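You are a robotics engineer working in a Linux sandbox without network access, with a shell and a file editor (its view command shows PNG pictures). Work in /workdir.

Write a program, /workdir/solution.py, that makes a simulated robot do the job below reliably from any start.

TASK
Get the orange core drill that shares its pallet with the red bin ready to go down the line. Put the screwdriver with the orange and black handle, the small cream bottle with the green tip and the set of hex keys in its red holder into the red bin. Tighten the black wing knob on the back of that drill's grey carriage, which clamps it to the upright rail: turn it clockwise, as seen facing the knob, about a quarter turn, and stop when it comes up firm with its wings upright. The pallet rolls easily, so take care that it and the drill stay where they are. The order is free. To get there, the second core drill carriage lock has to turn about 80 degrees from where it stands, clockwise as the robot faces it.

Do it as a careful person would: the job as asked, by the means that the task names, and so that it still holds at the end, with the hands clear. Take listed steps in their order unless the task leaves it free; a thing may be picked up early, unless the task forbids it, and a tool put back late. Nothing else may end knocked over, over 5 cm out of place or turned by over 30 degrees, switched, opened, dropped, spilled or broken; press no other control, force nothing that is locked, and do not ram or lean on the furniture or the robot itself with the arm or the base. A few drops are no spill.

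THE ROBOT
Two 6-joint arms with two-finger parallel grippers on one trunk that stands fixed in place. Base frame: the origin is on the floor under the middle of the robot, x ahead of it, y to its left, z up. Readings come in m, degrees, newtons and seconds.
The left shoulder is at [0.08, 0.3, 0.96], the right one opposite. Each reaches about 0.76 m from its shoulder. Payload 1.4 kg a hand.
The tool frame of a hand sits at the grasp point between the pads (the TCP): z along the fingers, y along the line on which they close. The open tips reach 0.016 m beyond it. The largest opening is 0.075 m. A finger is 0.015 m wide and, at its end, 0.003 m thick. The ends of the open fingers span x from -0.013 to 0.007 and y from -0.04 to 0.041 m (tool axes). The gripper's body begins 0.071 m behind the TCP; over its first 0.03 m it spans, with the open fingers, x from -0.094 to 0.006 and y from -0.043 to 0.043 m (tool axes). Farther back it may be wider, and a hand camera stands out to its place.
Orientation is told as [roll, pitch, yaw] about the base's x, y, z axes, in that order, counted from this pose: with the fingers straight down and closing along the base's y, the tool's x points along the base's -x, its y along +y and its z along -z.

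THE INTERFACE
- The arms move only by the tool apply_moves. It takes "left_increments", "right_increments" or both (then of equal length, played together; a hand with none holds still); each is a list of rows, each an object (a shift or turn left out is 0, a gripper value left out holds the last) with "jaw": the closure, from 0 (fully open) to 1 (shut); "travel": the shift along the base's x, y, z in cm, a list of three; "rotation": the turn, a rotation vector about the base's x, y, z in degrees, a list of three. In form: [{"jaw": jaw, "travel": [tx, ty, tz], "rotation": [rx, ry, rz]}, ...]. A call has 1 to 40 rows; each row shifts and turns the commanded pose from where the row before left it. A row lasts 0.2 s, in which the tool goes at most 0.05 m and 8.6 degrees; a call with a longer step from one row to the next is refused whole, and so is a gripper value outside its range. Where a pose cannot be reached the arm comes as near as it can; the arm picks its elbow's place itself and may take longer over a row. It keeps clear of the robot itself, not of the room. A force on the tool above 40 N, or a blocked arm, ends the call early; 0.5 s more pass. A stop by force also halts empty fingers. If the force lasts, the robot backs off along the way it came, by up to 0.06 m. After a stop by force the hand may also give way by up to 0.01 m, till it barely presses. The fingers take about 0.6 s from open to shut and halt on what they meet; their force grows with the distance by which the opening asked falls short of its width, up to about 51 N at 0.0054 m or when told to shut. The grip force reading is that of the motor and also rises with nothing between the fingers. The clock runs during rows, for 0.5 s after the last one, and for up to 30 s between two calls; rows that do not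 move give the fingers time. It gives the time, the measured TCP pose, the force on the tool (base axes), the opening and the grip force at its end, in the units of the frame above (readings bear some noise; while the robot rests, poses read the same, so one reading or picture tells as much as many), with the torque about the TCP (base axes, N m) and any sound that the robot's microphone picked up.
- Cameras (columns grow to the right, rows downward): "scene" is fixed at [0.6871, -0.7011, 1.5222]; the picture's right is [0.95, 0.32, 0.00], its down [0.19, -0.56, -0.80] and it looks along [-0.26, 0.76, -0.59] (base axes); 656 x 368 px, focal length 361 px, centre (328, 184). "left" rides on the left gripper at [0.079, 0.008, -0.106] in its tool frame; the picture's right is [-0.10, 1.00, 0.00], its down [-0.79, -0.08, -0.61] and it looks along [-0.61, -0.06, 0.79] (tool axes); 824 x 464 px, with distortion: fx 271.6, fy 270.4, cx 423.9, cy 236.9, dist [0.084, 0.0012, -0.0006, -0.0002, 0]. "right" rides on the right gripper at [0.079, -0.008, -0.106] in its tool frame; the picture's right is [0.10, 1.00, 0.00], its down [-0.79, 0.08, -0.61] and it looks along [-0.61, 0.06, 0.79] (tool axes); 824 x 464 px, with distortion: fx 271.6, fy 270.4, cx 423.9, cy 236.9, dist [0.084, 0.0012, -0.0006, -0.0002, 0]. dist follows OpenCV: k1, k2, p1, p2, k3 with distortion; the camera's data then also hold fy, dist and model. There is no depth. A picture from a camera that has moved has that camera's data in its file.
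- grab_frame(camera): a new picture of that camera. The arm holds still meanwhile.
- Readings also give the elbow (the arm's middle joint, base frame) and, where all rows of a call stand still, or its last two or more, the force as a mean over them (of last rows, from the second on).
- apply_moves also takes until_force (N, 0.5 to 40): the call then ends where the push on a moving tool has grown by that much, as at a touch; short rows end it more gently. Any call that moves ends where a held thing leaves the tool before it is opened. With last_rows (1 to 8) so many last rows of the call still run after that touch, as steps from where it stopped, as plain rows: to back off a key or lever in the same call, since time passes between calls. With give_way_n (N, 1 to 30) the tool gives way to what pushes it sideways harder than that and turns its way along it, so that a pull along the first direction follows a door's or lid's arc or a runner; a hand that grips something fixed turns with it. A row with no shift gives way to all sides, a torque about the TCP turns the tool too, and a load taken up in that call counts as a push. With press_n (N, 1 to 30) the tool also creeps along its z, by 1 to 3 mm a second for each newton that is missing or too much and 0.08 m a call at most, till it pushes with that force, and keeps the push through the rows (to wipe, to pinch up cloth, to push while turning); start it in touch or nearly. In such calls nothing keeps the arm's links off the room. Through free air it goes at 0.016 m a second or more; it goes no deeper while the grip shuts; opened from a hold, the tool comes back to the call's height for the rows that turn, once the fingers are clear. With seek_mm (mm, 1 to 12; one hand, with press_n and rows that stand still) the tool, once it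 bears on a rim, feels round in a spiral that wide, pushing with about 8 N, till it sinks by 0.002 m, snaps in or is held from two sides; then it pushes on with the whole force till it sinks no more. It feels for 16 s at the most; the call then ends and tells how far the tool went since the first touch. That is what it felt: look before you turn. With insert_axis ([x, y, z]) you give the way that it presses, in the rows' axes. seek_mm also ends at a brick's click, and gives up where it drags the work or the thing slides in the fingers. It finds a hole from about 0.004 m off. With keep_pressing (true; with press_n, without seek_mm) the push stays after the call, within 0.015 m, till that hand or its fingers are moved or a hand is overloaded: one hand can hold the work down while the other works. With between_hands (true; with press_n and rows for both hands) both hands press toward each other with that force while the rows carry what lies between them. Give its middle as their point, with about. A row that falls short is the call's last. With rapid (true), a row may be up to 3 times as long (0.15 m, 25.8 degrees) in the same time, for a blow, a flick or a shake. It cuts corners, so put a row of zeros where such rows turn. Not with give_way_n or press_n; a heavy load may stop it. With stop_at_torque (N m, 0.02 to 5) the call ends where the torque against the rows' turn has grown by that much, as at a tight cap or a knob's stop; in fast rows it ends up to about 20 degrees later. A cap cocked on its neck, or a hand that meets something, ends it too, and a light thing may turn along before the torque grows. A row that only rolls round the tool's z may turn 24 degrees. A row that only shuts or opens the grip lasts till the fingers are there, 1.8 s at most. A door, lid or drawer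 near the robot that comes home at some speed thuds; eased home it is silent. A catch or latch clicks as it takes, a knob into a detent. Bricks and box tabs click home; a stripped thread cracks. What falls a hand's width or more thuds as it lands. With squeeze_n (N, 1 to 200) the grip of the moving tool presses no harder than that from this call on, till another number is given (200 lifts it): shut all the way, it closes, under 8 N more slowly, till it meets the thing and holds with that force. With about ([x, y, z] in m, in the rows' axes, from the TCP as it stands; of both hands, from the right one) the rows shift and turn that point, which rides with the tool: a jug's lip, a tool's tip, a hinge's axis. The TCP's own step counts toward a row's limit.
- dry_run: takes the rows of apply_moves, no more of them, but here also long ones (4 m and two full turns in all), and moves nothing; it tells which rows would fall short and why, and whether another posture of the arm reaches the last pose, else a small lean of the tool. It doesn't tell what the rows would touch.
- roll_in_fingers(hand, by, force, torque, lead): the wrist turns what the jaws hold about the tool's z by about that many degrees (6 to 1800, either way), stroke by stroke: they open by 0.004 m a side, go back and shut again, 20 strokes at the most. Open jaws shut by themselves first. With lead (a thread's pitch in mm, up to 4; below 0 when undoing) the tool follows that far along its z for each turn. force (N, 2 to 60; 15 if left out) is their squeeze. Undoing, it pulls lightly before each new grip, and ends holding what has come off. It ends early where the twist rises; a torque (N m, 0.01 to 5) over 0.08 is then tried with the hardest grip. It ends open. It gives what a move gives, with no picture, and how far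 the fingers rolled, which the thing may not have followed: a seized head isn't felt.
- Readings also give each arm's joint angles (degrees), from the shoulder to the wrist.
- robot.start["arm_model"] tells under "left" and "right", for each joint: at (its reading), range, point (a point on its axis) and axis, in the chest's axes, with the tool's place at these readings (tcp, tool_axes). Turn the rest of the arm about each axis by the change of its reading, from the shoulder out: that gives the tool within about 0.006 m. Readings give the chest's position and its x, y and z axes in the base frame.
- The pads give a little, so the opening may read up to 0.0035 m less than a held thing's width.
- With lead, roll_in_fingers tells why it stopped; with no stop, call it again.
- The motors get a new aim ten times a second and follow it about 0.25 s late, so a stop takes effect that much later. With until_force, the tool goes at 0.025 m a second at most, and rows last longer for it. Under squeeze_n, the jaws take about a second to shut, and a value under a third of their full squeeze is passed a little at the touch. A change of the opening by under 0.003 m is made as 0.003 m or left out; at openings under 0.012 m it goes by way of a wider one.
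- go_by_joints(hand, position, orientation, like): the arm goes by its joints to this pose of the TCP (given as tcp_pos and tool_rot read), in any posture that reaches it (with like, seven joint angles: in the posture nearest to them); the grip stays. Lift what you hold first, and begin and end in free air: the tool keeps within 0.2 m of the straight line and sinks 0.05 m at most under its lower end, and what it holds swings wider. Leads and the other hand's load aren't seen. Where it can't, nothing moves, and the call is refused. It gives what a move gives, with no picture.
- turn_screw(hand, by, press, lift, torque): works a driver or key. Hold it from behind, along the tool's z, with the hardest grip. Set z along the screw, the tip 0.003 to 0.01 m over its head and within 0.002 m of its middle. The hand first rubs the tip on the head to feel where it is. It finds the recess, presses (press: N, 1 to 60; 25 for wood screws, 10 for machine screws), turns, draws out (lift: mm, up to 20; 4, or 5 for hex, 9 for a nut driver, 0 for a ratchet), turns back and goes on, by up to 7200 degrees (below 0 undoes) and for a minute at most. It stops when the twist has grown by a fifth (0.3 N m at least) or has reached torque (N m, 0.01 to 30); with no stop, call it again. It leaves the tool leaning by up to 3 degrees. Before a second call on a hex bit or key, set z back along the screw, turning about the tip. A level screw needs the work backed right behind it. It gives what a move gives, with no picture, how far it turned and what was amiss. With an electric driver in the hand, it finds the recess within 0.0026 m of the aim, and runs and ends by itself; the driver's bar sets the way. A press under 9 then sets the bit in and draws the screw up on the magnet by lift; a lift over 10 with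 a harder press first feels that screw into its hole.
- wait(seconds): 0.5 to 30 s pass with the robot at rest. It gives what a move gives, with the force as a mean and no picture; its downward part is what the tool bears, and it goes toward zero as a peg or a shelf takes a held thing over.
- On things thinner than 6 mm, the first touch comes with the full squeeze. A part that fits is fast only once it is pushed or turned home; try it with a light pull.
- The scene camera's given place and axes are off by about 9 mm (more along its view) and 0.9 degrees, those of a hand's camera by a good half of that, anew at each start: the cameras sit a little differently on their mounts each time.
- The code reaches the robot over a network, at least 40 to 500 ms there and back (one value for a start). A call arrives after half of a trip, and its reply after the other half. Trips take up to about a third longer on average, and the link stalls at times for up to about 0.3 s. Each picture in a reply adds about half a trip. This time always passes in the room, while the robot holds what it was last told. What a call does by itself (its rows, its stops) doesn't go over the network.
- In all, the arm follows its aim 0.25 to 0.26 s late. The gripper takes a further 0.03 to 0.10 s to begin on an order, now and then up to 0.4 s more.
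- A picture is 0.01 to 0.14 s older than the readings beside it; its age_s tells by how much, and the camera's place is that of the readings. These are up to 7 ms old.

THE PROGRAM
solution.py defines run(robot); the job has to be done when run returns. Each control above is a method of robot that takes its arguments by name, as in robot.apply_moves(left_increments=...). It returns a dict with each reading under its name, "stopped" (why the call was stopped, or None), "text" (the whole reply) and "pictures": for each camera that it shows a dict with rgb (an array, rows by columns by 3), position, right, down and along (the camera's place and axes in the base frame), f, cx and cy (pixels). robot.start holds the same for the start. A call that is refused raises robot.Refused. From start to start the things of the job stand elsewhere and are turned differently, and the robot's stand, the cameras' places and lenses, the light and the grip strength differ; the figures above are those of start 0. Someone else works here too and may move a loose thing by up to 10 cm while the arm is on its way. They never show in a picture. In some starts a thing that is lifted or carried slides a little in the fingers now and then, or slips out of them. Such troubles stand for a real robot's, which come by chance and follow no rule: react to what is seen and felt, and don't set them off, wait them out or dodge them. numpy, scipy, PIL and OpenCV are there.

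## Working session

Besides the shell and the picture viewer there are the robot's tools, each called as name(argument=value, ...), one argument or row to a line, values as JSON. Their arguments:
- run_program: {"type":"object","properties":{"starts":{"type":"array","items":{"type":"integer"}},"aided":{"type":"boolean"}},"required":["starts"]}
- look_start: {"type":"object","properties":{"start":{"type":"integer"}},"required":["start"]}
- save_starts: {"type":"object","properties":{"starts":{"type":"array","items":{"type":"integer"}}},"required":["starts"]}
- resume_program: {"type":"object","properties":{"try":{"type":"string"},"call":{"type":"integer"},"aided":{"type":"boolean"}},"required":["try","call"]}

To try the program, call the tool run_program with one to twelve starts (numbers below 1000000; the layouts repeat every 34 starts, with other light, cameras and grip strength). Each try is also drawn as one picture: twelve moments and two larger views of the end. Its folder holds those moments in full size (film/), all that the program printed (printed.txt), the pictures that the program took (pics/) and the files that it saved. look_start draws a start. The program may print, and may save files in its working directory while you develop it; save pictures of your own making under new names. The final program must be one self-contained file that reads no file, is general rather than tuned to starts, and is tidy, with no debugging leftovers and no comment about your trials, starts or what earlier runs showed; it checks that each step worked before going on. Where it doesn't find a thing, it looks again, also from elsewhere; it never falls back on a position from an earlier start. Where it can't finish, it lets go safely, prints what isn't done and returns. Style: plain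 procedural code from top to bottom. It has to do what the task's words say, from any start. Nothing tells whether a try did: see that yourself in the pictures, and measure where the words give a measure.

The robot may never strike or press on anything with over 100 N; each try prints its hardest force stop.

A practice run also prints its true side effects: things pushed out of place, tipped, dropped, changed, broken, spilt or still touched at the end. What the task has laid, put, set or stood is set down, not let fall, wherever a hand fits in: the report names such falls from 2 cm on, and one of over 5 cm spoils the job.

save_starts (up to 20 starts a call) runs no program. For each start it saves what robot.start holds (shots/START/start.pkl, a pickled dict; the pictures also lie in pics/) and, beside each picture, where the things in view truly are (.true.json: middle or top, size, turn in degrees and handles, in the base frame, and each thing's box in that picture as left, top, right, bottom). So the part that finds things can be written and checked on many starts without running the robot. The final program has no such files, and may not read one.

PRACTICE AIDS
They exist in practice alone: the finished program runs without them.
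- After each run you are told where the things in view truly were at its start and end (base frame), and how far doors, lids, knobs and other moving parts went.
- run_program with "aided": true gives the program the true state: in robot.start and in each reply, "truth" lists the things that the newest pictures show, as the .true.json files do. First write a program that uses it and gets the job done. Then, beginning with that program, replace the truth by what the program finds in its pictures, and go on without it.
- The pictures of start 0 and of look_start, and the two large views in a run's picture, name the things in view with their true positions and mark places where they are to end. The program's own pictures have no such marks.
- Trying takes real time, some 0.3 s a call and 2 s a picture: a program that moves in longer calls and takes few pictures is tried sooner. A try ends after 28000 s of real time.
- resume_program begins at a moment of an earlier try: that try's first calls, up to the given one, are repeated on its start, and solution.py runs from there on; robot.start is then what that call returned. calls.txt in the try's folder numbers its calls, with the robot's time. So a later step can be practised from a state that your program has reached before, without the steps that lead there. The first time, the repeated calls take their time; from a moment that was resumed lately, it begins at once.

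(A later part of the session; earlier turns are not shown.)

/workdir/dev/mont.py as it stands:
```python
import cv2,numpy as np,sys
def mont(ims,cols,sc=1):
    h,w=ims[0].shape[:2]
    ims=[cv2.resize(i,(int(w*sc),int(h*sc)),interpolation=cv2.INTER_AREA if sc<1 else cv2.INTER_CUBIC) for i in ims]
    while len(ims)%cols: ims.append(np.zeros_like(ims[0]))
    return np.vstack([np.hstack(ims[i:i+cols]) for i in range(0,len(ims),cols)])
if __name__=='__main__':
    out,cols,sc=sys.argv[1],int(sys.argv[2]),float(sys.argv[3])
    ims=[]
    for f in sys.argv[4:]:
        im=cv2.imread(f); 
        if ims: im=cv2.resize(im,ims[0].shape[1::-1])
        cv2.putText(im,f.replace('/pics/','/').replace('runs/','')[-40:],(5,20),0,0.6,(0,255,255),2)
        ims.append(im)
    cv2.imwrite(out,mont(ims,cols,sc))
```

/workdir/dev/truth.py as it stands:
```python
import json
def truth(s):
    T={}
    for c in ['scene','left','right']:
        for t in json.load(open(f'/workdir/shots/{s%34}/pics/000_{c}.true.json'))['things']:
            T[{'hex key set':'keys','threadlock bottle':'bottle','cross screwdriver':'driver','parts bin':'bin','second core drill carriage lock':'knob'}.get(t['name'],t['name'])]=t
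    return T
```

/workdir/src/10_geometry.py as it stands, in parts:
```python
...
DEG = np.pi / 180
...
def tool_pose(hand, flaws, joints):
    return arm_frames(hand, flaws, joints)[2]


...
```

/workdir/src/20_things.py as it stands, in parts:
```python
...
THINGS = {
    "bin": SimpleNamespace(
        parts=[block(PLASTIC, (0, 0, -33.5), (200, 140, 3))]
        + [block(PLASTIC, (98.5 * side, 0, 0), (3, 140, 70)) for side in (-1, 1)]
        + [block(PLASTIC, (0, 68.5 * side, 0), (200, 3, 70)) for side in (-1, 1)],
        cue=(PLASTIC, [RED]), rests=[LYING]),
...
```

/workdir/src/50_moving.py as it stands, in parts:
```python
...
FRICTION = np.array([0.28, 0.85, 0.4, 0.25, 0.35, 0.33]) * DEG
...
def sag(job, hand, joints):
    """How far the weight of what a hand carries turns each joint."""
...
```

```bash
cd /workdir; cat dev/hook.py dev/load.py; ls runs/010_start16 runs/010_start16/*/ | head -100
```

```text
# ================================================================ DEV HOOK
import pickle, time, traceback, copy
_L = open('log.txt', 'w'); _T0 = time.time(); _TR = {}; _J = [None]; _RGB = []; _NOW = [0]
np.set_printoptions(precision=1, suppress=True, linewidth=200)
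_NAMES = {'hex key set': 'hex keys', 'threadlock bottle': 'bottle', 'cross screwdriver': 'screwdriver', 'parts bin': 'bin', 'second core drill carriage lock': 'knob'}
def _log(*a): print(f'[{_NOW[0]:5.0f}]', *a, file=_L, flush=True)
class _Robot:
    def __init__(s, r): s.r = r; s.start = r.start; s.Refused = r.Refused; s.n = 0; s._truth(r.start)
    def _truth(s, rep):
        _NOW[0] = rep.get('time_s', _NOW[0]) or _NOW[0]
        for t in rep.get('truth') or []:
            n = _NAMES.get(t['name'])
            if n:
                old = _TR.get(n); _TR[n] = t
                if old and n != getattr(_J[0], 'held', None) and (norm(np.subtract(old['centre'], t['centre'])) > 0.0025 or abs(old.get('now', 0) - t.get('now', 0)) > 0.5):
                    _log('   TRUTH moved', n, np.subtract(t['centre'], old['centre']) * 1000, 'tilt', t.get('tilt'), t.get('now', ''))
    def __getattr__(s, k):
        def f(**kw):
            rep = getattr(s.r, k)(**kw); s.n += 1; s._truth(rep); s.last = rep
            if rep.get('stopped'): _log('   STOPPED', rep['stopped'])
            snd = [l for l in rep.get('text', '').split('\n') if 'sound' in l.lower() or 'heard' in l.lower()]
            if snd: _log('   ', snd)
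            if k == 'grab_frame': _RGB.append(next(iter(rep['pictures'].values()))['rgb'])
            return rep
        return f
def _err(job, n):
    p = job.pose.get(n)
    if p is None or n in job.lost: return f'{n[:4]} LOST'
    yaw = np.degrees(np.arctan2(p[1, 0], p[0, 0])); t = _TR.get(n)
    if n == 'knob': yaw = np.degrees(np.arctan2(p[2, 1], p[1, 1]))
    if t is None: return f'{n[:4]} @{p[0,3]*1e3:.0f},{p[1,3]*1e3:.0f},{p[2,3]*1e3:.0f} {yaw:.0f}'
    e = (p[:3, 3] - t['centre']) * 1000
    a = yaw - (t['now'] - 90) if n == 'knob' else (yaw - t['yaw'] - 90 * (n == 'bin') + 90) % 180 - 90
    return f'{n[:4]} {e[0]:.0f},{e[1]:.0f},{e[2]:.0f}' + (f' {a:.1f}' if abs(p[2, 0]) < .7 else '')
def _overlay(job,view,rgb):
    im=cv2.cvtColor(rgb,cv2.COLOR_RGB2BGR); eye=view.camera[:3,3]; ways=np.float32(view.camera[:3,:3])@ray_grid(view.lens,view.shape); D=np.full(ways.shape[1],np.inf); L=np.zeros(len(D),int)
    for k,(n,p) in enumerate(job.pose.items()):
        if n in job.lost: continue
        d,pt=cast([q for q in THINGS[n].parts if q.paint!=PLAIN],p,eye,ways); L=np.where(d<D,pt.astype(int)+20*k,L); D=np.minimum(d,D)
    L=np.where(view.colours==UNSEEN,-1,L).reshape(232,412); e=np.zeros(L.shape,bool); e[:-1]|=L[:-1]!=L[1:]; e[:,:-1]|=L[:,:-1]!=L[:,1:]
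    r,c=np.nonzero(e); im[2*r+1,2*c+1]=im[2*r,2*c+1]=im[2*r+1,2*c]=(255,255,0)
    return im
def _wrap(name, after=None, before=None):
    f = globals()[name]
    def g(*a, **k):
        if before: before(*a, **k)
        r = f(*a, **k)
        if after: after(r, *a, **k)
        return r
    globals()[name] = g
def _state(job): return ' | '.join(_err(job, n) for n in THINGS if n != 'drill')
def _after_look(view, job, hand, *a):
    i = len(job.views) - 1
    _log(f'look {i} {hand} links {len(view.links)} play {np.abs(view.play).max():.1f}:', _state(job), f'grip {job.grip[:3,3]*1000}' if job.held else '')
    cv2.imwrite(f'look{i:03d}.jpg', _overlay(job, view, _RGB[-1]), [1, 88])
def _after_survey(r, job):
    _log('survey', [len(v.links) for v in job.views], _state(job), 'drill yaw', np.degrees(job.pose['drill'][1, 0]).round(1) if 'drill' in job.pose else None)
    for h in HANDS: _log('  fit', h, job.fit[h])
    cv2.imwrite('survey.jpg', np.vstack([np.hstack([_overlay(job, job.views[i + 2], _RGB[i]) for i in row]) for row in ((1, 4), (5, 8), (11, 12))]), [1, 85])
def _after_plan(p, job, *a):
    if p is None: return _log('PLAN none')
    tool = p.spot @ inv(p.grip)
    _log(f'PLAN call {job.robot.n} {p.name} {p.hand} bin={p.goal.into_bin} cost {p.cost:.1f} tilt {np.degrees(np.arctan2(-tool[2,0],-tool[2,2])):.0f} open {p.opening*1000:.0f} spot', p.spot[:3, 3] * 1000, f'drop {(p.spot[2,3]+extent(p.name,p.goal.rest)[0][2]-MAT_Z-.003*p.goal.into_bin)*1000:.0f}')
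def _after_glide(r, job, hand, tool, *a, **k):
    e = difference(tool_now(job, hand), tool); _log('  glide', hand, tool[:3, 3] * 1000, 'err', e[:3] * 1000, f'{np.degrees(norm(e[3:])):.1f}', 'F', job.robot.last.get(hand + '_ft_force'), f'w {job.opening[hand]*1000:.1f}')
_wrap('begin', lambda job, *a: _J.__setitem__(0, job)); _wrap('look', _after_look); _wrap('survey', _after_survey)
_wrap('plan_next', _after_plan); _wrap('refit_spot', lambda r, job, p: _after_plan(p, job)); _wrap('glide', _after_glide)
_wrap('set_opening', lambda r, job, hand, o, *a: _log(f'  jaw {hand} {o*1000:.0f} -> {job.opening[hand]*1000:.1f}'))
_wrap('search', lambda r, job, n, views, *a: _log('  search', n, len(views), r) if job.calibrated and (r or len(views) > 1 or n not in job.lost) else None)
_wrap('recover', before=lambda job, s: _log('SETBACK call', job.robot.n, s))
_SN = []; _DR = []
def _snapshot(job, name, view):
    _SN.append(dict(name=name, view=len(job.views) - 1, camera=view.camera.copy(), pose=copy.deepcopy(job.pose), lost=set(job.lost), held=job.held, holder=job.holder, joints=dict(job.joints), flaws=dict(job.flaws), truth=copy.deepcopy(_TR)))
def _snap_after(r, job, name, view): _SN[-1]['after'] = None if name in job.lost else job.pose[name].copy()
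_wrap('follow', _snap_after, _snapshot)
_wrap('add_view', lambda v, job, hand, p: (setattr(v, 'opening', job.opening[hand]), setattr(v, 'read', p['position']), setattr(v, 'calibrated', job.calibrated)))
_send = send
def send(job, hand, rows, **o):
    before = job.joints[hand]; aim = job.aim[hand]; r = _send(job, hand, rows, **o)
    _DR.append(dict(t=_NOW[0], hand=hand, before=before, aim=aim, joints=job.joints[hand], sag=job.sag[hand], held=job.held if job.holder == hand else None, grip=job.grip, rows=rows, stopped=r, F=job.robot.last.get(hand + '_ft_force'), M=job.robot.last.get(hand + '_torque'), text=job.robot.last['text']))
    return r
_wrap('look_at_knob', lambda r, job, hand: _log('  knob', _err(job, 'knob'), 'true', _TR.get('knob', {}).get('now')))
_run = run
def run(robot):
    try:
        _run(_Robot(robot))
    except Exception:
        _log(traceback.format_exc()); print(traceback.format_exc()[-200:])
    job = _J[0]; _log('END', _state(job), f'real {time.time()-_T0:.0f} cpu {time.process_time():.0f} views {len(job.views)}')
    job.robot = None; job.snapshots = _SN; job.drives = _DR
    for v in job.views: v.texture = v.bare = v.shade = v.ways = v.colours = None
    import gzip; pickle.dump(job, gzip.open('job.pkl.gz', 'wb', 1))
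import sys,time,glob,pickle,os; sys.path.insert(0,'/workdir/dev')
for f in sorted(glob.glob('/workdir/src/*.py')): exec(compile(open(f).read(),f,'exec'))
from truth import truth
from mont import mont
np.set_printoptions(precision=2,suppress=True,linewidth=170)
def true_poses(s):
    T=truth(s); P={}
    for n,k in (('bin','bin'),('bottle','bottle'),('hex keys','keys'),('screwdriver','driver')):
        t=T[k]; R=about(Z,(t['yaw']+90*(n=='bin'))*DEG); P[n]=frame(t['centre'],R@STANDING if n=='bottle' else R)
    k=T['knob']['centre']; P['drill']=frame([k[0],k[1],MAT_Z],about(Z,0.02)); return P
def perr(n,p,t):
    a=np.degrees(np.arctan2(p[1,0],p[0,0])-np.arctan2(t[1,0],t[0,0])); m=180 if n=='bin' else 360
    return f"{n[:4]} {(p[:3,3]-t[:3,3])[0]*1000:.0f},{(p[:3,3]-t[:3,3])[1]*1000:.0f},"+(f"{(a+m/2)%m-m/2:.1f}" if n!='bottle' else f'up{p[2,0]:.1f}')
def overlay(job,view,rgb):
    im=cv2.cvtColor(rgb,cv2.COLOR_RGB2BGR); eye=view.camera[:3,3]; ways=np.float32(view.camera[:3,:3])@ray_grid(view.lens,view.shape); D=np.full(ways.shape[1],np.inf); L=np.zeros(len(D),int)
    for k,(n,p) in enumerate(job.pose.items()):
        if n in job.lost: continue
        d,pt=cast([q for q in THINGS[n].parts if q.paint!=PLAIN],p,eye,ways); L=np.where(d<D,pt.astype(int)+20*k,L); D=np.minimum(d,D)
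    L=np.where(view.colours==UNSEEN,-1,L).reshape(232,412); e=np.zeros(L.shape,bool); e[:-1]|=L[:-1]!=L[1:]; e[:,:-1]|=L[:,:-1]!=L[:,1:]
    r,c=np.nonzero(e); im[2*r+1,2*c+1]=im[2*r,2*c+1]=im[2*r+1,2*c]=(255,255,0)
    return im
def load_job(run):
    import gzip,json
    job=pickle.load(gzip.open(f'/workdir/runs/{run}/job.pkl.gz')); files=sorted(glob.glob(f'/workdir/runs/{run}/pics/*_left.png')+glob.glob(f'/workdir/runs/{run}/pics/*_right.png'))
    pics=[dict(json.load(open(f[:-3]+'json')),rgb=cv2.imread(f)[...,::-1].copy()) for f in files]
    return job,pics
def load_run(run):
    """job with views rebuilt from the run's pictures, and their rgbs"""
    job,pics=load_job(run); old=job.views; job.views=[]; rgbs=[]; op=dict(job.opening)
    for v in old:
        p=min(pics,key=lambda p:norm(np.array(p['position'])-v.read)); job.opening[v.hand]=v.opening; job.calibrated=v.calibrated
        w=add_view(job,v.hand,p); w.camera=v.camera; w.play=v.play; w.links=v.links; w.opening=v.opening; rgbs.append(p['rgb'])
    job.opening=op; return job,rgbs
def restore(job,sn):
    job.pose=dict(sn['pose']); job.lost=set(sn['lost']); job.held=sn['held']; job.holder=sn['holder']; job.joints=dict(sn['joints']); job.flaws=dict(sn['flaws']); v=job.views[sn['view']]; v.camera=sn['camera']; return v
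runs/010_start16:
calls.txt
film
film.png
job.pkl.gz
log.txt
look016.jpg
look017.jpg
look018.jpg
look019.jpg
look020.jpg
look021.jpg
look022.jpg
look023.jpg
look024.jpg
look025.jpg
look026.jpg
look027.jpg
look028.jpg
look029.jpg
look030.jpg
look031.jpg
look032.jpg
look033.jpg
look034.jpg
look035.jpg
look036.jpg
look037.jpg
look038.jpg
look039.jpg
look040.jpg
pics
printed.txt
solution.py
survey.jpg

runs/010_start16/film/:
00_0s.png
01_21s.png
02_36s.png
03_55s.png
04_87s.png
05_106s.png
06_132s.png
07_157s.png
08_189s.png
09_226s.png
10_269s.png
11_312s.png

runs/010_start16/pics/:
000_left.json
000_left.png
000_right.json
000_right.png
000_scene.json
000_scene.png
005_left.json
005_left.png
008_left.json
008_left.png
010_left.json
010_left.png
013_left.json
013_left.png
015_left.json
015_left.png
018_left.json
018_left.png
020_left.json
020_left.png
026_right.json
026_right.png
029_right.json
029_right.png
031_right.json
031_right.png
034_right.json
034_right.png
036_right.json
036_right.png
039_right.json
039_right.png
041_right.json
041_right.png
046_left.json
046_left.png
052_right.json
052_right.png
054_right.json
054_right.png
062_right.json
062_right.png
067_left.json
067_left.png
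072_left.json
072_left.png
083_left.json
083_left.png
085_left.json
```

```bash
cd /workdir; cat runs/010_start12/log.txt; cat runs/010_start16/printed.txt; cat > /tmp/k.py <<'E'
import sys; sys.path.insert(0,'/workdir/dev')
from load import *
import gzip
for run in ('010_start16','010_start12'):
    job=pickle.load(gzip.open(f'/workdir/runs/{run}/job.pkl.gz'))
    for d in job.drives:
        if 85<d['t']<175 and run.endswith('16') or (run.endswith('12') and 60<d['t']<115):
            print(f"{d['t']:.1f}",d['hand'],len(d['rows']),np.degrees(d['joints']).round(1),'aim-j',np.degrees(d['aim']-d['joints']).round(1),d['F'],d['M'],d['stopped'] and d['stopped'][:30])
    print()
E
python /tmp/k.py
```

```text
[    8]   jaw left 0 -> 0.4
[   41]   jaw right 0 -> 0.0
[   70]   search bin 16 True
[   70]   search drill 16 True
[   70]   search knob 15 True
[   70]   search bottle 16 True
[   70]   search hex keys 16 True
[   70]   search screwdriver 16 True
[   70] survey [0, 0, 1, 2, 3, 4, 5, 6, 2, 7, 7, 6, 7, 8, 8, 8] bin -16,-1,0 -0.1 | knob -17,2,-1 0.1 | bott -15,-1,0 | hex  -15,-1,0 0.2 | scre -18,1,1 2.0 drill yaw 2.0
[   70]   fit left [ 0.2  0.5  0.8  1.6  0.1  0.2  0.6  0.3 -2.1  0.9 -0.8 -0.   0.3  0.1  0.4  0.4 -0.9  0. ]
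[   70]   fit right [ 0.1 -0.4  0.   1.4 -0.2 -1.4  0.2  0.  -0.4  1.  -1.8 -0.3 -0.3 -0.1 -0.8 -0.2 -0.2 -0. ]
[   83]   jaw right 36 -> 36.0
[   88] look 16 right links 6 play 0.3: bin -15,1,0 0.1 | knob -17,2,-1 0.1 | bott -15,-1,0 | hex  -15,-1,0 0.2 | scre -18,1,1 2.0 
[   88]   knob knob -18,2,-1 2.9 true 90.0
[   92]   glide right [ 645.3  -45.7 1092.3] err [ 0.6  1.1 -0.8] 0.3 F [-1.2, -0.8, -1.3] w 36.0
[   92] look 17 right links 6 play 0.8: bin -15,1,0 0.1 | knob -18,2,-1 2.9 | bott -15,-1,0 | hex  -15,-1,0 0.2 | scre -18,1,1 2.0 
[   92]   knob knob -18,2,-1 2.8 true 90.0
[   97]   glide right [ 680.4  -44.4 1093.3] err [ 0.4 -1.5 -0.5] 0.3 F [0.7, -0.5, -4.0] w 36.0
[   99]   jaw right 0 -> 9.6
[  113]    TRUTH moved knob [ 0.  0. -1.] tilt None 174.3
[  115]    TRUTH moved knob [0. 0. 0.] tilt None 179.8
[  115]    STOPPED stopped in row 6 (right hand): the torque grew by the amount asked; the commanded pose is now the measured one
[  116]   jaw right 36 -> 35.6
[  118]   glide right [ 620.5  -44.5 1091.5] err [-1.4  2.4 -0.3] 0.2 F [6.1, 3.5, 0.7] w 35.6
[  118] look 18 right links 0 play 0.0: bin -15,1,0 0.1 | knob -18,2,0 0.1 | bott -15,-1,0 | hex  -15,-1,0 0.2 | scre -18,1,1 2.0 
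[  118]   knob knob -18,3,1 -0.8 true 179.9
[  118] PLAN call 48 screwdriver right bin=True cost 4.5 tilt 27 open 59 spot [516.3 150.2 740.5] drop 2
[  121]   jaw right 59 -> 59.6
[  125] look 19 right links 6 play 0.7: bin -15,1,0 0.1 | knob -18,3,1 -0.8 | bott -16,1,0 | hex  -15,-1,0 0.2 | scre -19,-1,1 0.7 
[  128]   glide right [ 614.2 -246.9  780. ] err [-1.8 -0.2  0.6] 0.5 F [0.0, 0.0, 1.7] w 59.6
[  128] look 20 right links 6 play 0.6: bin -15,1,0 0.1 | knob -18,3,1 -0.8 | bott -15,4,0 | hex  -15,-1,0 0.2 | scre -17,-1,1 0.4 
[  134]   glide right [ 615.7 -246.8  740. ] err [ 0.8 -0.4 -1.4] 0.3 F [6.1, 0.0, -1.3] w 59.6
[  136]   jaw right 0 -> 27.2
[  138]   glide right [ 615.5 -246.5  828.6] err [-2.6  1.  -1.8] 0.5 F [-1.0, 0.4, -3.2] w 27.2
[  144] look 21 right links 4 play 0.8: bin -15,0,0 -0.0 | knob -18,3,1 -0.8 | bott -15,4,0 | hex  -15,-1,0 0.2 | scre -13,-2,-0 -0.5 grip [-20.3  -0.2  13.2]
[  144] PLAN call 60 screwdriver right bin=True cost 3.0 tilt 27 open 59 spot [516.2 148.6 740.2] drop 1
[  150]   glide right [517.9 124.5 816.9] err [-0.7 -0.6  0.2] 0.3 F [1.9, 0.7, -2.3] w 27.2
[  154]   glide right [517.9 124.5 741.9] err [ 1.8 -0.8  3.8] 0.2 F [-2.8, -3.0, 1.2] w 27.2
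[  156]    TRUTH moved screwdriver [ 9.  2. -5.] tilt 22 
[  156]   jaw right 40 -> 40.0
[  158]   glide right [514.3 124.5 773. ] err [-3.2 -1.2  0.1] 1.0 F [5.8, 5.1, -1.1] w 40.0
[  160]   glide right [511.1 123.3 833.1] err [ 0.1 -0.4  1.7] 0.1 F [1.3, 1.1, -0.4] w 40.0
[  160] look 22 right links 6 play 0.7: bin -15,1,0 0.3 | knob -18,3,1 -0.8 | bott -15,4,0 | hex  -15,-1,0 0.2 | scre -18,-4,-1 1.7 
[  160] PLAN call 70 hex keys left bin=True cost 7.4 tilt 34 open 72 spot [537.1 182.8 748.9] drop 12
[  169]   jaw left 72 -> 72.0
[  173] look 23 left links 6 play 0.5: bin -16,-0,0 -0.4 | knob -18,3,1 -0.8 | bott -12,1,0 | hex  -14,1,0 0.1 | scre -18,-5,-1 1.0 
[  176]   glide left [486.3 -65.2 780.3] err [-3.5  0.2 -5. ] 0.1 F [-4.8, 5.7, 1.1] w 72.0
[  176] look 24 left links 5 play 0.5: bin -15,0,0 -0.8 | knob -18,3,1 -0.8 | bott -10,1,0 | hex  -13,1,0 0.8 | scre -17,-4,-1 0.6 
[  181]   glide left [487.4 -66.6 740.3] err [-0.3 -0.7 -0.6] 0.3 F [4.1, -6.5, -2.6] w 72.0
[  184]   jaw left 0 -> 36.2
[  186]   glide left [487.2 -67.2 829.9] err [ 3.3 -1.7  5.1] 0.7 F [-1.5, 2.3, -2.9] w 35.8
[  193] look 25 left links 2 play 0.6: bin -12,1,0 -0.6 | knob -18,3,1 -0.8 | bott -11,-2,0 | hex  -13,1,0 -0.8 | scre -16,-3,-3 3.1 grip [ 9.1 -1.3 -2.9]
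[  193] PLAN call 82 hex keys left bin=True cost 3.0 tilt 36 open 72 spot [541.6 185.  746.7] drop 10
[  199]   glide left [550.5 186.9 824.8] err [ 0.8  0.3 -0.9] 0.3 F [-3.1, 0.1, 0.0] w 35.8
[  203]   glide left [550.5 186.9 749.8] err [ 2.6 -2.2  0.6] 0.9 F [-4.3, 2.7, 0.6] w 35.8
[  205]   jaw left 49 -> 48.8
[  207]   glide left [552.  186.7 778.7] err [-0.8 -0.1  0.8] 0.1 F [-0.6, -0.7, -3.0] w 48.8
[  209]   glide left [551.2 186.6 839.6] err [-2.   0.6 -1.8] 0.2 F [-1.1, -1.0, -3.2] w 48.8
[  209] look 26 left links 2 play 0.5: bin -13,1,0 -0.2 | knob -18,3,1 -0.8 | bott -13,-1,0 | hex  -13,1,-8 0.7 | scre -16,-3,-3 4.0 
[  209] PLAN call 92 bottle right bin=True cost 1.6 tilt 48 open 66 spot [486.  110.6 787. ] drop 2
[  217]   jaw right 66 -> 66.0
[  221] look 27 right links 5 play 0.6: bin -14,4,0 0.3 | knob -18,3,1 -0.8 | bott -15,0,0 | hex  -15,7,-2 0.2 | scre -18,-1,-5 3.9 
[  225]   glide right [590.5 -70.6 815.9] err [-0.4  0.3  1. ] 0.8 F [-3.7, -2.2, 2.8] w 66.0
[  225] look 28 right links 6 play 0.8: bin -16,2,0 0.1 | knob -18,3,1 -0.8 | bott -13,2,0 | hex  -16,4,-4 -0.1 | scre -19,-3,-5 3.7 
[  228]   glide right [592.1 -69.1 775.9] err [-0.7  1.   0.1] 0.4 F [0.2, -1.5, 2.5] w 66.0
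[  231]   jaw right 0 -> 37.0
[  233]   glide right [591.9 -69.3 865.3] err [1.7 0.7 3.9] 0.6 F [0.1, 0.3, -3.5] w 37.0
[  238] look 29 right links 3 play 0.7: bin -14,4,0 0.0 | knob -18,3,1 -0.8 | bott -15,2,0 | hex  -13,7,-3 -2.2 | scre -16,-1,-6 2.8 grip [-6.6  0.7 -3.6]
[  238] PLAN call 103 bottle right bin=True cost 0.7 tilt 48 open 66 spot [483.8 113.3 787. ] drop 2
[  243]   glide right [483.9 111.5 854.7] err [0.2 0.4 0.3] 0.2 F [3.3, 2.4, 0.9] w 37.0
[  246]   glide right [483.9 111.5 779.7] err [-0.   0.4  1.2] 0.1 F [0.8, -0.1, 1.2] w 37.0
[  249]   jaw right 50 -> 50.0
[  251]   glide right [482.4 111.  807. ] err [ 0.8 -0.2  2.1] 0.2 F [0.6, -0.3, -2.0] w 50.0
[  252]   glide right [483.2 110.8 869.1] err [ 0.2 -0.   2.5] 0.1 F [3.0, 1.7, -2.0] w 50.0
[  252] look 30 right links 4 play 0.6: bin -14,6,0 0.1 | knob -18,3,1 -0.8 | bott -16,3,-1 | hex  -13,8,-4 -2.6 | scre -17,1,-6 2.4 
[  252] PLAN none
[  260] END bin -14,6,0 0.1 | knob -18,3,1 -0.8 | bott -16,3,-1 | hex  -13,8,-4 -2.6 | scre -17,1,-6 2.4 real 703 cpu 47 views 31
87.0 right 20 [ 44.7  33.2  88.7 -35.7  42.6 -93.5] aim-j [-0.1  0.6 -0.3 -0.7  0.  -0.3] [-2.3, -1.9, 0.5] [-0.04, 0.06, 0.04] None
89.4 right 5 [ 42.3  41.2  76.5 -32.2  39.9 -88.8] aim-j [-0.3  0.7 -0.4  0.3 -0.4  0.4] [-2.3, -1.6, -1.0] [-0.03, 0.0, -0.05] None
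91.7 right 4 [ 39.6  47.8  64.4 -26.7  37.3 -87.1] aim-j [-0.3  0.8 -0.3  0.1 -0.3  0.3] [-0.5, 0.7, 0.1] [-0.03, 0.01, -0.05] None
93.3 right 1 [ 39.6  47.9  64.1 -27.1  37.4 -87.3] aim-j [-0.3  0.7  0.   0.6 -0.4  0.4] [-5.7, -3.9, -0.1] [-0.02, -0.04, 0.01] None
97.5 right 40 [ 39.4  46.7  63.2 -25.   37.  -70.3] aim-j [-3.3 -7.4  6.5  0.8 -3.3 65.5] [0.9, 1.2, 0.1] [0.02, 0.17, -0.04] stopped in row 11 (right hand)
98.5 right 1 [ 39.4  46.7  63.2 -25.   37.  -70.3] aim-j [0. 0. 0. 0. 0. 0.] [0.8, 0.1, 0.6] [0.0, -0.02, -0.01] None
100.3 right 6 [ 43.8  35.6  82.1 -32.6  41.3 -70.3] aim-j [ 0.4 -1.   0.5 -0.6  0.5 -0. ] [4.6, 3.4, 0.4] [-0.09, 0.04, 0.05] None
105.8 right 19 [-25.    9.8 105.1  44.8  -0.   -0. ] aim-j [-0.3 -0.7  0.3  0.4 -0.3  0.3] [3.3, -1.4, 1.0] [-0.06, -0.03, 0.02] None
106.8 left 1 [ 25.2  10.7 104.6  45.2   0.1   0.1] aim-j [ 0.1  0.1  0.   0.  -0.5  0.2] [-0.2, 0.1, 0.1] [0.01, -0.01, 0.02] None
110.7 left 16 [-36.7  22.2 104.7 -38.4 -37.2 -71.6] aim-j [-0.   0.4 -0.1  0.4 -0.1 -0.5] [-0.6, -1.0, 1.8] [0.15, 0.11, 0.01] None
112.8 left 5 [-33.2  29.6  93.4 -35.  -33.9 -71.5] aim-j [ 0.4  0.4 -0.5  1.1  0.5 -0.7] [-4.3, 2.0, 0.4] [0.05, -0.03, 0.05] None
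114.0 left 3 [-33.2  29.5  93.  -34.5 -33.9 -71.5] aim-j [ 0.5 -1.1 -0.1  0.8  0.8 -0.9] [-1.0, 0.3, -1.4] [0.01, -0.02, 0.0] None
114.9 left 2 [-33.   29.4  93.  -34.3 -33.3 -72. ] aim-j [ 0.4 -1.3  0.6  0.6  0.3 -0.4] [2.4, -2.3, -1.9] [0.04, -0.04, 0.0] None
117.1 left 5 [-30.6  35.8  83.7 -31.5 -31.2 -73.3] aim-j [ 0.2  0.3 -0.3  1.1  0.2 -0.3] [-4.9, 3.1, -0.8] [-0.01, -0.04, 0.04] None
118.1 left 2 [-30.5  35.7  83.6 -30.9 -31.4 -73.4] aim-j [ 0.1 -1.2  0.5  0.7 -0.3 -0.2] [2.0, -2.4, -1.2] [-0.01, -0.04, -0.02] None
119.0 left 2 [-30.8  35.5  83.6 -30.9 -31.5 -73.1] aim-j [-0.1 -1.4  0.7  0.6 -0.1  0. ] [4.9, -3.0, -0.7] [-0.03, -0.01, -0.01] None
120.6 left 1 [-30.9  35.2  83.8 -31.  -31.7 -72.9] aim-j [-0.  -1.1  0.5  0.8 -0.  -0.1] [4.3, -1.9, 0.9] [-0.03, 0.19, 0.1] None
132.3 left 40 [-35.   39.8  69.8 -22.2 -35.5   3.2] aim-j [-0.1  0.7 -0.1  1.  -0.4  3.8] [-8.0, 4.9, -0.2] [-0.66, -0.12, -0.25] None
134.5 left 4 [-35.4  40.4  69.  -22.1 -36.1   7.8] aim-j [-0.1  0.8 -0.2  1.1 -0.2  5.8] [-7.6, 5.8, 0.2] [-1.0, 0.09, -0.28] None
135.5 left 1 [-35.3  40.4  69.  -21.4 -35.8  12.5] aim-j [-0.2  0.8 -0.2  0.5 -0.5  1. ] [-5.4, 3.8, -0.5] [-0.09, -0.06, 0.06] None
137.2 left 6 [-39.4  29.2  87.4 -28.4 -39.1  13.2] aim-j [-0.5 -0.9  0.3 -0.1 -1.3  0.4] [3.5, -2.7, 0.1] [-0.03, 0.03, -0.06] None
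139.0 left 3 [-40.7  25.1  93.3 -30.2 -40.9   0.3] aim-j [-0.4 -1.1  0.3  0.5 -1.  -0.6] [4.5, -2.6, -0.4] [0.07, 0.07, -0.04] None
141.1 left 5 [-37.2  32.6  81.8 -26.2 -37.4   0. ] aim-j [ 0.1  0.6 -0.5  1.  -0.3 -0.4] [-4.2, 3.3, -0.6] [-0.02, -0.06, 0.06] None
142.2 left 3 [-37.4  32.4  81.5 -25.8 -37.5  -0.1] aim-j [-0.2 -0.7 -0.3  0.8 -0.9 -0.4] [3.4, -2.0, -0.7] [0.0, 0.0, -0.05] None
143.2 left 2 [-37.4  32.4  81.6 -25.6 -37.9  -0.3] aim-j [-0.2 -0.8  0.4  0.6 -0.8 -0.2] [3.6, -2.6, -0.4] [0.02, 0.0, 0.0] None
145.3 left 5 [-34.7  39.4  70.8 -21.7 -34.8  -0.5] aim-j [ 0.1  0.4 -0.2  0.6 -0.4 -0.3] [-5.8, 4.8, -1.0] [-0.02, -0.04, 0.03] None
146.3 left 2 [-34.9  39.2  70.9 -21.7 -35.5  -0.7] aim-j [-0.1 -1.   0.5  0.8 -0.6 -0.2] [2.5, -1.5, -0.6] [-0.01, -0.01, -0.02] None
147.2 left 2 [-34.9  39.2  70.8 -21.4 -35.5  -0.4] aim-j [-0.1 -1.3  0.7  0.5 -0.7  0.1] [5.9, -3.4, 0.4] [-0.02, 0.03, 0.02] None
149.0 left 1 [-34.8  39.1  71.2 -21.7 -35.3  -0.4] aim-j [-0.2 -1.2  0.3  0.8 -0.8  0.1] [6.1, -4.2, 0.3] [0.09, 0.02, 0.13] None
152.9 left 10 [-35.8  40.7  69.  -21.3 -36.8   6.3] aim-j [-0.2  0.5 -0.6  0.9  0.   7.2] [-7.5, 6.7, 0.4] [-1.26, -0.17, -0.37] None
153.8 left 1 [-35.8  40.8  68.4 -20.6 -36.8  12.8] aim-j [-0.2  0.5  0.1  0.2  0.   0.7] [-6.4, 3.9, -1.8] [-0.13, -0.05, 0.05] None
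155.6 left 6 [-40.   29.5  86.5 -27.4 -40.2  13.2] aim-j [-0.4 -0.9  0.4 -0.3 -1.3  0.3] [6.9, -4.8, 0.6] [0.01, 0.02, -0.02] None
157.3 left 3 [-41.1  25.   93.1 -29.8 -41.2  -0.3] aim-j [-0.4 -0.9  0.1  0.5 -1.1 -0.4] [4.3, -3.0, 0.7] [0.09, 0.07, -0.06] None
159.5 left 5 [-37.5  33.   80.9 -25.4 -37.5   0.3] aim-j [-0.   0.6 -0.3  0.5 -0.6  0.5] [-5.0, 3.5, -0.8] [-0.06, -0.06, 0.01] None
160.6 left 3 [-37.8  32.9  80.6 -25.1 -38.1   0.5] aim-j [-0.2 -0.8  0.   0.4 -0.9  0.3] [0.7, 0.6, -0.7] [-0.07, -0.02, -0.03] None
161.6 left 2 [-37.7  32.9  80.7 -25.2 -38.1   0.3] aim-j [-0.3 -1.   0.6  0.4 -1.  -0.2] [3.7, -2.9, -0.5] [-0.02, -0.02, 0.02] None
163.7 left 5 [-35.   39.6  70.6 -22.  -35.3  -0.6] aim-j [ 0.1  0.6 -0.8  1.3 -0.3 -0.6] [-6.0, 2.5, -1.0] [-0.02, -0.06, 0.03] None
164.8 left 3 [-35.2  39.5  69.9 -21.2 -35.5  -1.1] aim-j [-0.2 -0.8 -0.4  0.6 -0.7 -0.3] [-0.9, 1.0, -2.1] [-0.02, -0.07, -0.02] None
165.8 left 2 [-35.3  39.5  69.9 -21.  -36.   -0.9] aim-j [-0.2 -0.9  0.6  0.4 -0.6  0.3] [4.7, -3.2, 0.4] [-0.03, -0.02, -0.06] None
167.6 left 1 [-35.2  39.5  70.6 -21.4 -35.7  -0.5] aim-j [-0.2 -0.9 -0.   0.9 -0.8 -0.1] [3.5, -2.3, -0.4] [-0.05, -0.02, 0.02] None
170.2 left 10 [-35.5  40.2  69.4 -20.8 -36.8   2. ] aim-j [-0.8  1.6 -1.8  0.8 -0.3 11.5] [0.5, -0.6, 0.5] [-0.02, 0.06, 0.01] stopped in row 7 (left hand): 
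171.1 left 1 [-35.5  40.2  69.4 -20.8 -36.6   2. ] aim-j [-0.   0.  -0.  -0.  -0.2  0. ] [1.1, -1.2, 0.2] [-0.06, -0.02, 0.08] None
172.9 left 6 [-39.9  29.1  87.3 -27.2 -40.4   2.2] aim-j [-0.2 -1.   0.3 -0.4 -0.8 -0.3] [7.8, -5.3, 0.7] [0.06, 0.05, -0.03] None

60.1 right 8 [20.9 18.5 70.8 62.7 -9.  84. ] aim-j [-0.2 -0.3 -1.2  0.  -0.3  0.3] [-0.7, 0.0, -2.5] [-0.08, 0.01, -0.02] None
63.6 right 10 [  9.8  13.3 120.1 -17.1 -37.7  79.3] aim-j [-0.1  0.6  0.3 -0.1 -0.6  0.1] [-1.5, -0.4, 2.7] [-0.04, 0.04, -0.02] None
65.9 right 4 [  2.8   8.  144.7 -39.1 -25.1  75. ] aim-j [-0.   0.1  0.7 -1.2  0.5 -0.3] [2.9, -0.1, -2.8] [0.03, 0.02, 0.04] None
69.8 right 12 [-24.7  10.4 105.2  44.9   0.2   0.5] aim-j [-0.5  0.5 -0.6  0.4  0.2 -0.9] [0.3, 0.5, -0.2] [0.02, -0.01, 0.0] None
83.0 right 1 [-24.7  10.4 105.1  45.    0.3   0.2] aim-j [-0.6  0.4 -0.5  0.3  0.1 -0.5] [1.0, 0.3, 0.1] [0.02, -0.05, -0.04] None
87.7 right 19 [ 37.7  33.2  90.6 -35.8  36.1 -86.4] aim-j [ 0.2  0.8 -0.8 -0.4  0.4 -0.4] [-3.0, -3.6, -0.2] [-0.04, 0.02, 0.02] None
90.5 right 5 [ 34.5  41.4  76.6 -30.6  32.8 -83.7] aim-j [-0.   0.6 -0.5  0.5  0.1  0.3] [-1.6, -0.5, 0.5] [-0.02, -0.03, -0.06] None
91.9 right 3 [ 34.7  41.3  76.3 -30.3  32.9 -83.5] aim-j [ 0.2 -0.8 -0.4  0.3  0.6  0.1] [-1.2, -0.8, -1.3] [0.0, -0.03, 0.01] None
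94.7 right 5 [ 32.6  49.   62.7 -24.4  31.1 -83.7] aim-j [-0.1  0.6 -0.2  0.1 -0.3 -0.4] [-6.7, -4.1, -0.5] [0.09, -0.08, -0.07] None
96.1 right 3 [ 32.9  48.9  63.  -24.6  30.8 -84.1] aim-j [ 0.1 -0.8  0.2 -0.2  0.1 -0.2] [1.3, 0.5, 0.0] [-0.03, 0.0, -0.01] None
97.4 right 2 [ 32.6  48.7  63.2 -24.9  31.1 -83.5] aim-j [-0.1 -0.7 -0.6  0.2  0.3  0. ] [0.7, -0.5, -4.0] [-0.03, -0.1, 0.06] None
99.4 right 1 [ 32.7  48.6  63.  -24.9  31.2 -83.5] aim-j [-0.1 -0.6 -0.5  0.2  0.2 -0. ] [-2.6, -1.7, 0.1] [0.01, -0.3, 0.08] None
113.4 right 40 [ 29.1  42.4  65.4 -21.5  28.1   0.3] aim-j [-0.2 -0.7  0.2  0.6 -0.9  0.7] [4.7, 3.6, 0.8] [-0.02, -0.12, -0.14] None
```

View /workdir/runs/010_start16/film.png

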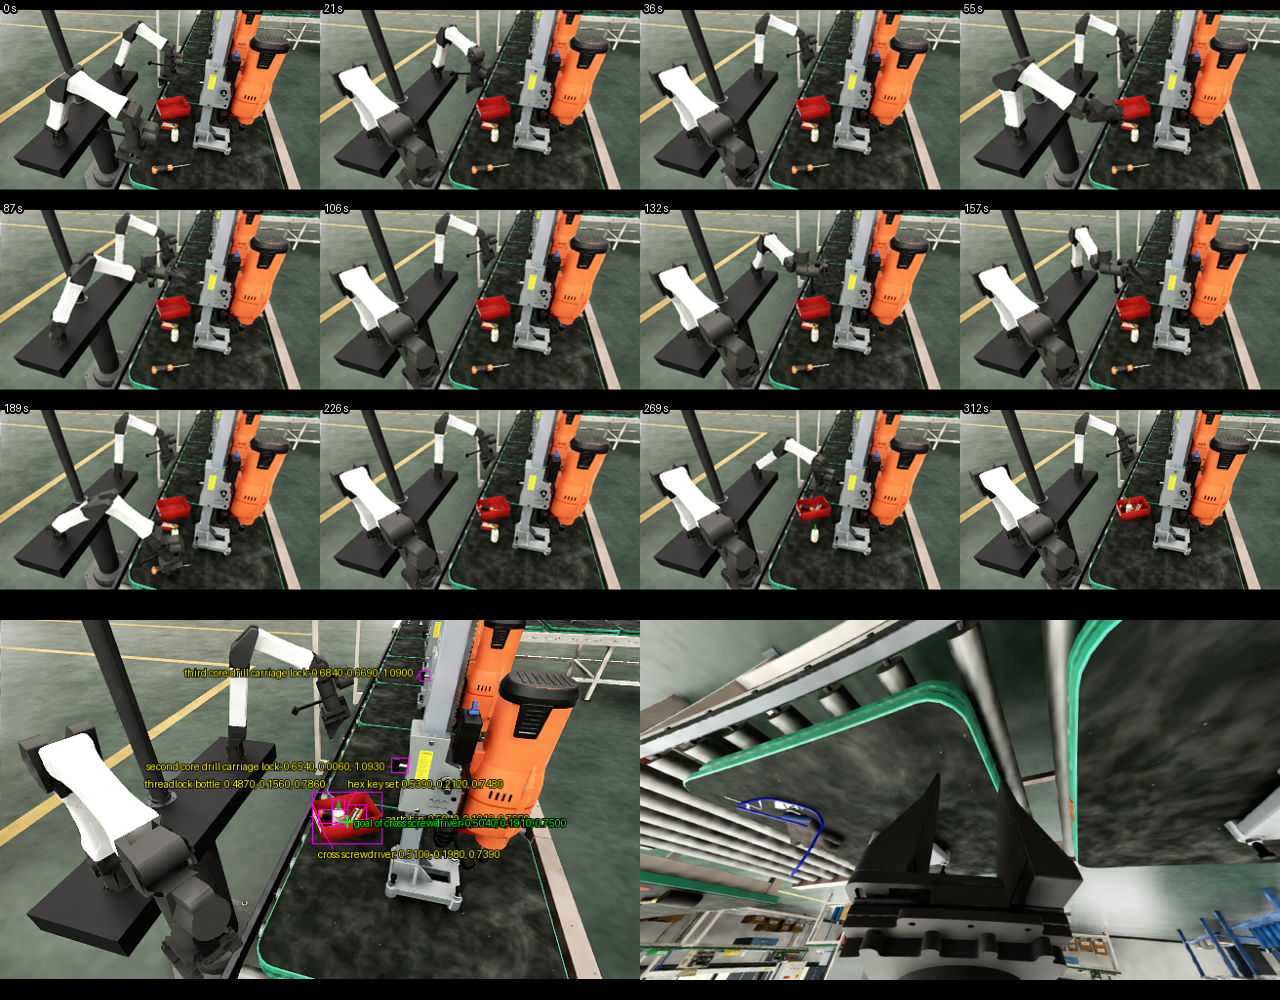

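```bash
cd /workdir; cat > dev/sagfit.py <<'E'
import sys; sys.path.insert(0,'/workdir/dev')
from load import *
import gzip
rows={}
for run in sys.argv[1:]:
    job=pickle.load(gzip.open(f'/workdir/runs/{run}/job.pkl.gz'))
    for d in job.drives:
        if d['stopped'] or 'jaw' in d['rows'][0]: continue
        tool=tool_pose(d['hand'],job.flaws[d['hand']],d['joints'])
        if tool[2,3]<0.805 or (tool[2,3]>1.05 and tool[0,3]>0.6): continue
        job.held=d['held']; job.holder=d['hand']; job.grip=d['grip']
        u=sag(job,d['hand'],d['joints'])/THINGS[d['held']].weight if d['held'] else np.zeros(6)
        rows.setdefault(d['held'],[]).append((d['aim']-d['joints'],np.sign(d['joints']-d['before'])*(abs(d['joints']-d['before'])>1*DEG),u))
for k,r in rows.items():
    e,s,u=map(np.array,zip(*r)); print(k,len(e))
    for j in range(6):
        m=s[:,j]!=0
        if k is None:
            A=np.c_[s[m,j],np.ones(m.sum())]; c=np.linalg.lstsq(A,e[m,j],rcond=None)[0]; print(' j',j,np.degrees(c),'res',np.degrees((e[m,j]-A@c).std()).round(2))
        else:
            y=e[m,j]-FRICTION[j]*s[m,j]; w=-(y@u[m,j])/(u[m,j]@u[m,j]+1e-12); print(' j',j,'weight',w.round(2),'unit deg',np.degrees(np.abs(u[m,j]).mean()).round(2),'res',np.degrees((y+w*u[m,j]).std()).round(2),m.sum())
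E
python dev/sagfit.py 010_start12 010_start16
```

```text
None 66
 j 0 [ 0.19 -0.06] res 0.16
 j 1 [0.55 0.07] res 0.47
 j 2 [ 0.45 -0.06] res 0.44
 j 3 [ 0.29 -0.06] res 0.52
 j 4 [ 0.35 -0.13] res 0.36
 j 5 [ 0.26 -0.16] res 0.33
screwdriver 10
 j 0 weight -0.0 unit deg 0.0 res 0.15 3
 j 1 weight 2.27 unit deg 0.4 res 0.88 4
 j 2 weight -0.77 unit deg 0.24 res 0.86 6
 j 3 weight 1.92 unit deg 0.5 res 0.62 5
 j 4 weight 1.62 unit deg 0.15 res 0.12 3
 j 5 weight 0.43 unit deg 0.16 res 0.01 2
hex keys 9
 j 0 weight -0.0 unit deg 0.0 res 0.2 3
 j 1 weight 1.11 unit deg 0.36 res 0.67 4
 j 2 weight 3.77 unit deg 0.22 res 0.84 6
 j 3 weight 0.97 unit deg 0.35 res 0.52 6
 j 4 weight 1.26 unit deg 0.05 res 0.25 4
 j 5 weight 10.81 unit deg 0.02 res 0.45 4
bottle 9
 j 0 weight -0.0 unit deg 0.0 res 0.06 3
 j 1 weight 0.53 unit deg 0.37 res 0.53 5
 j 2 weight -1.02 unit deg 0.26 res 0.44 6
 j 3 weight 1.07 unit deg 0.72 res 0.51 6
 j 4 weight 0.54 unit deg 0.43 res 0.17 3
 j 5 weight -7.94 unit deg 0.03 res 0.29 4
```

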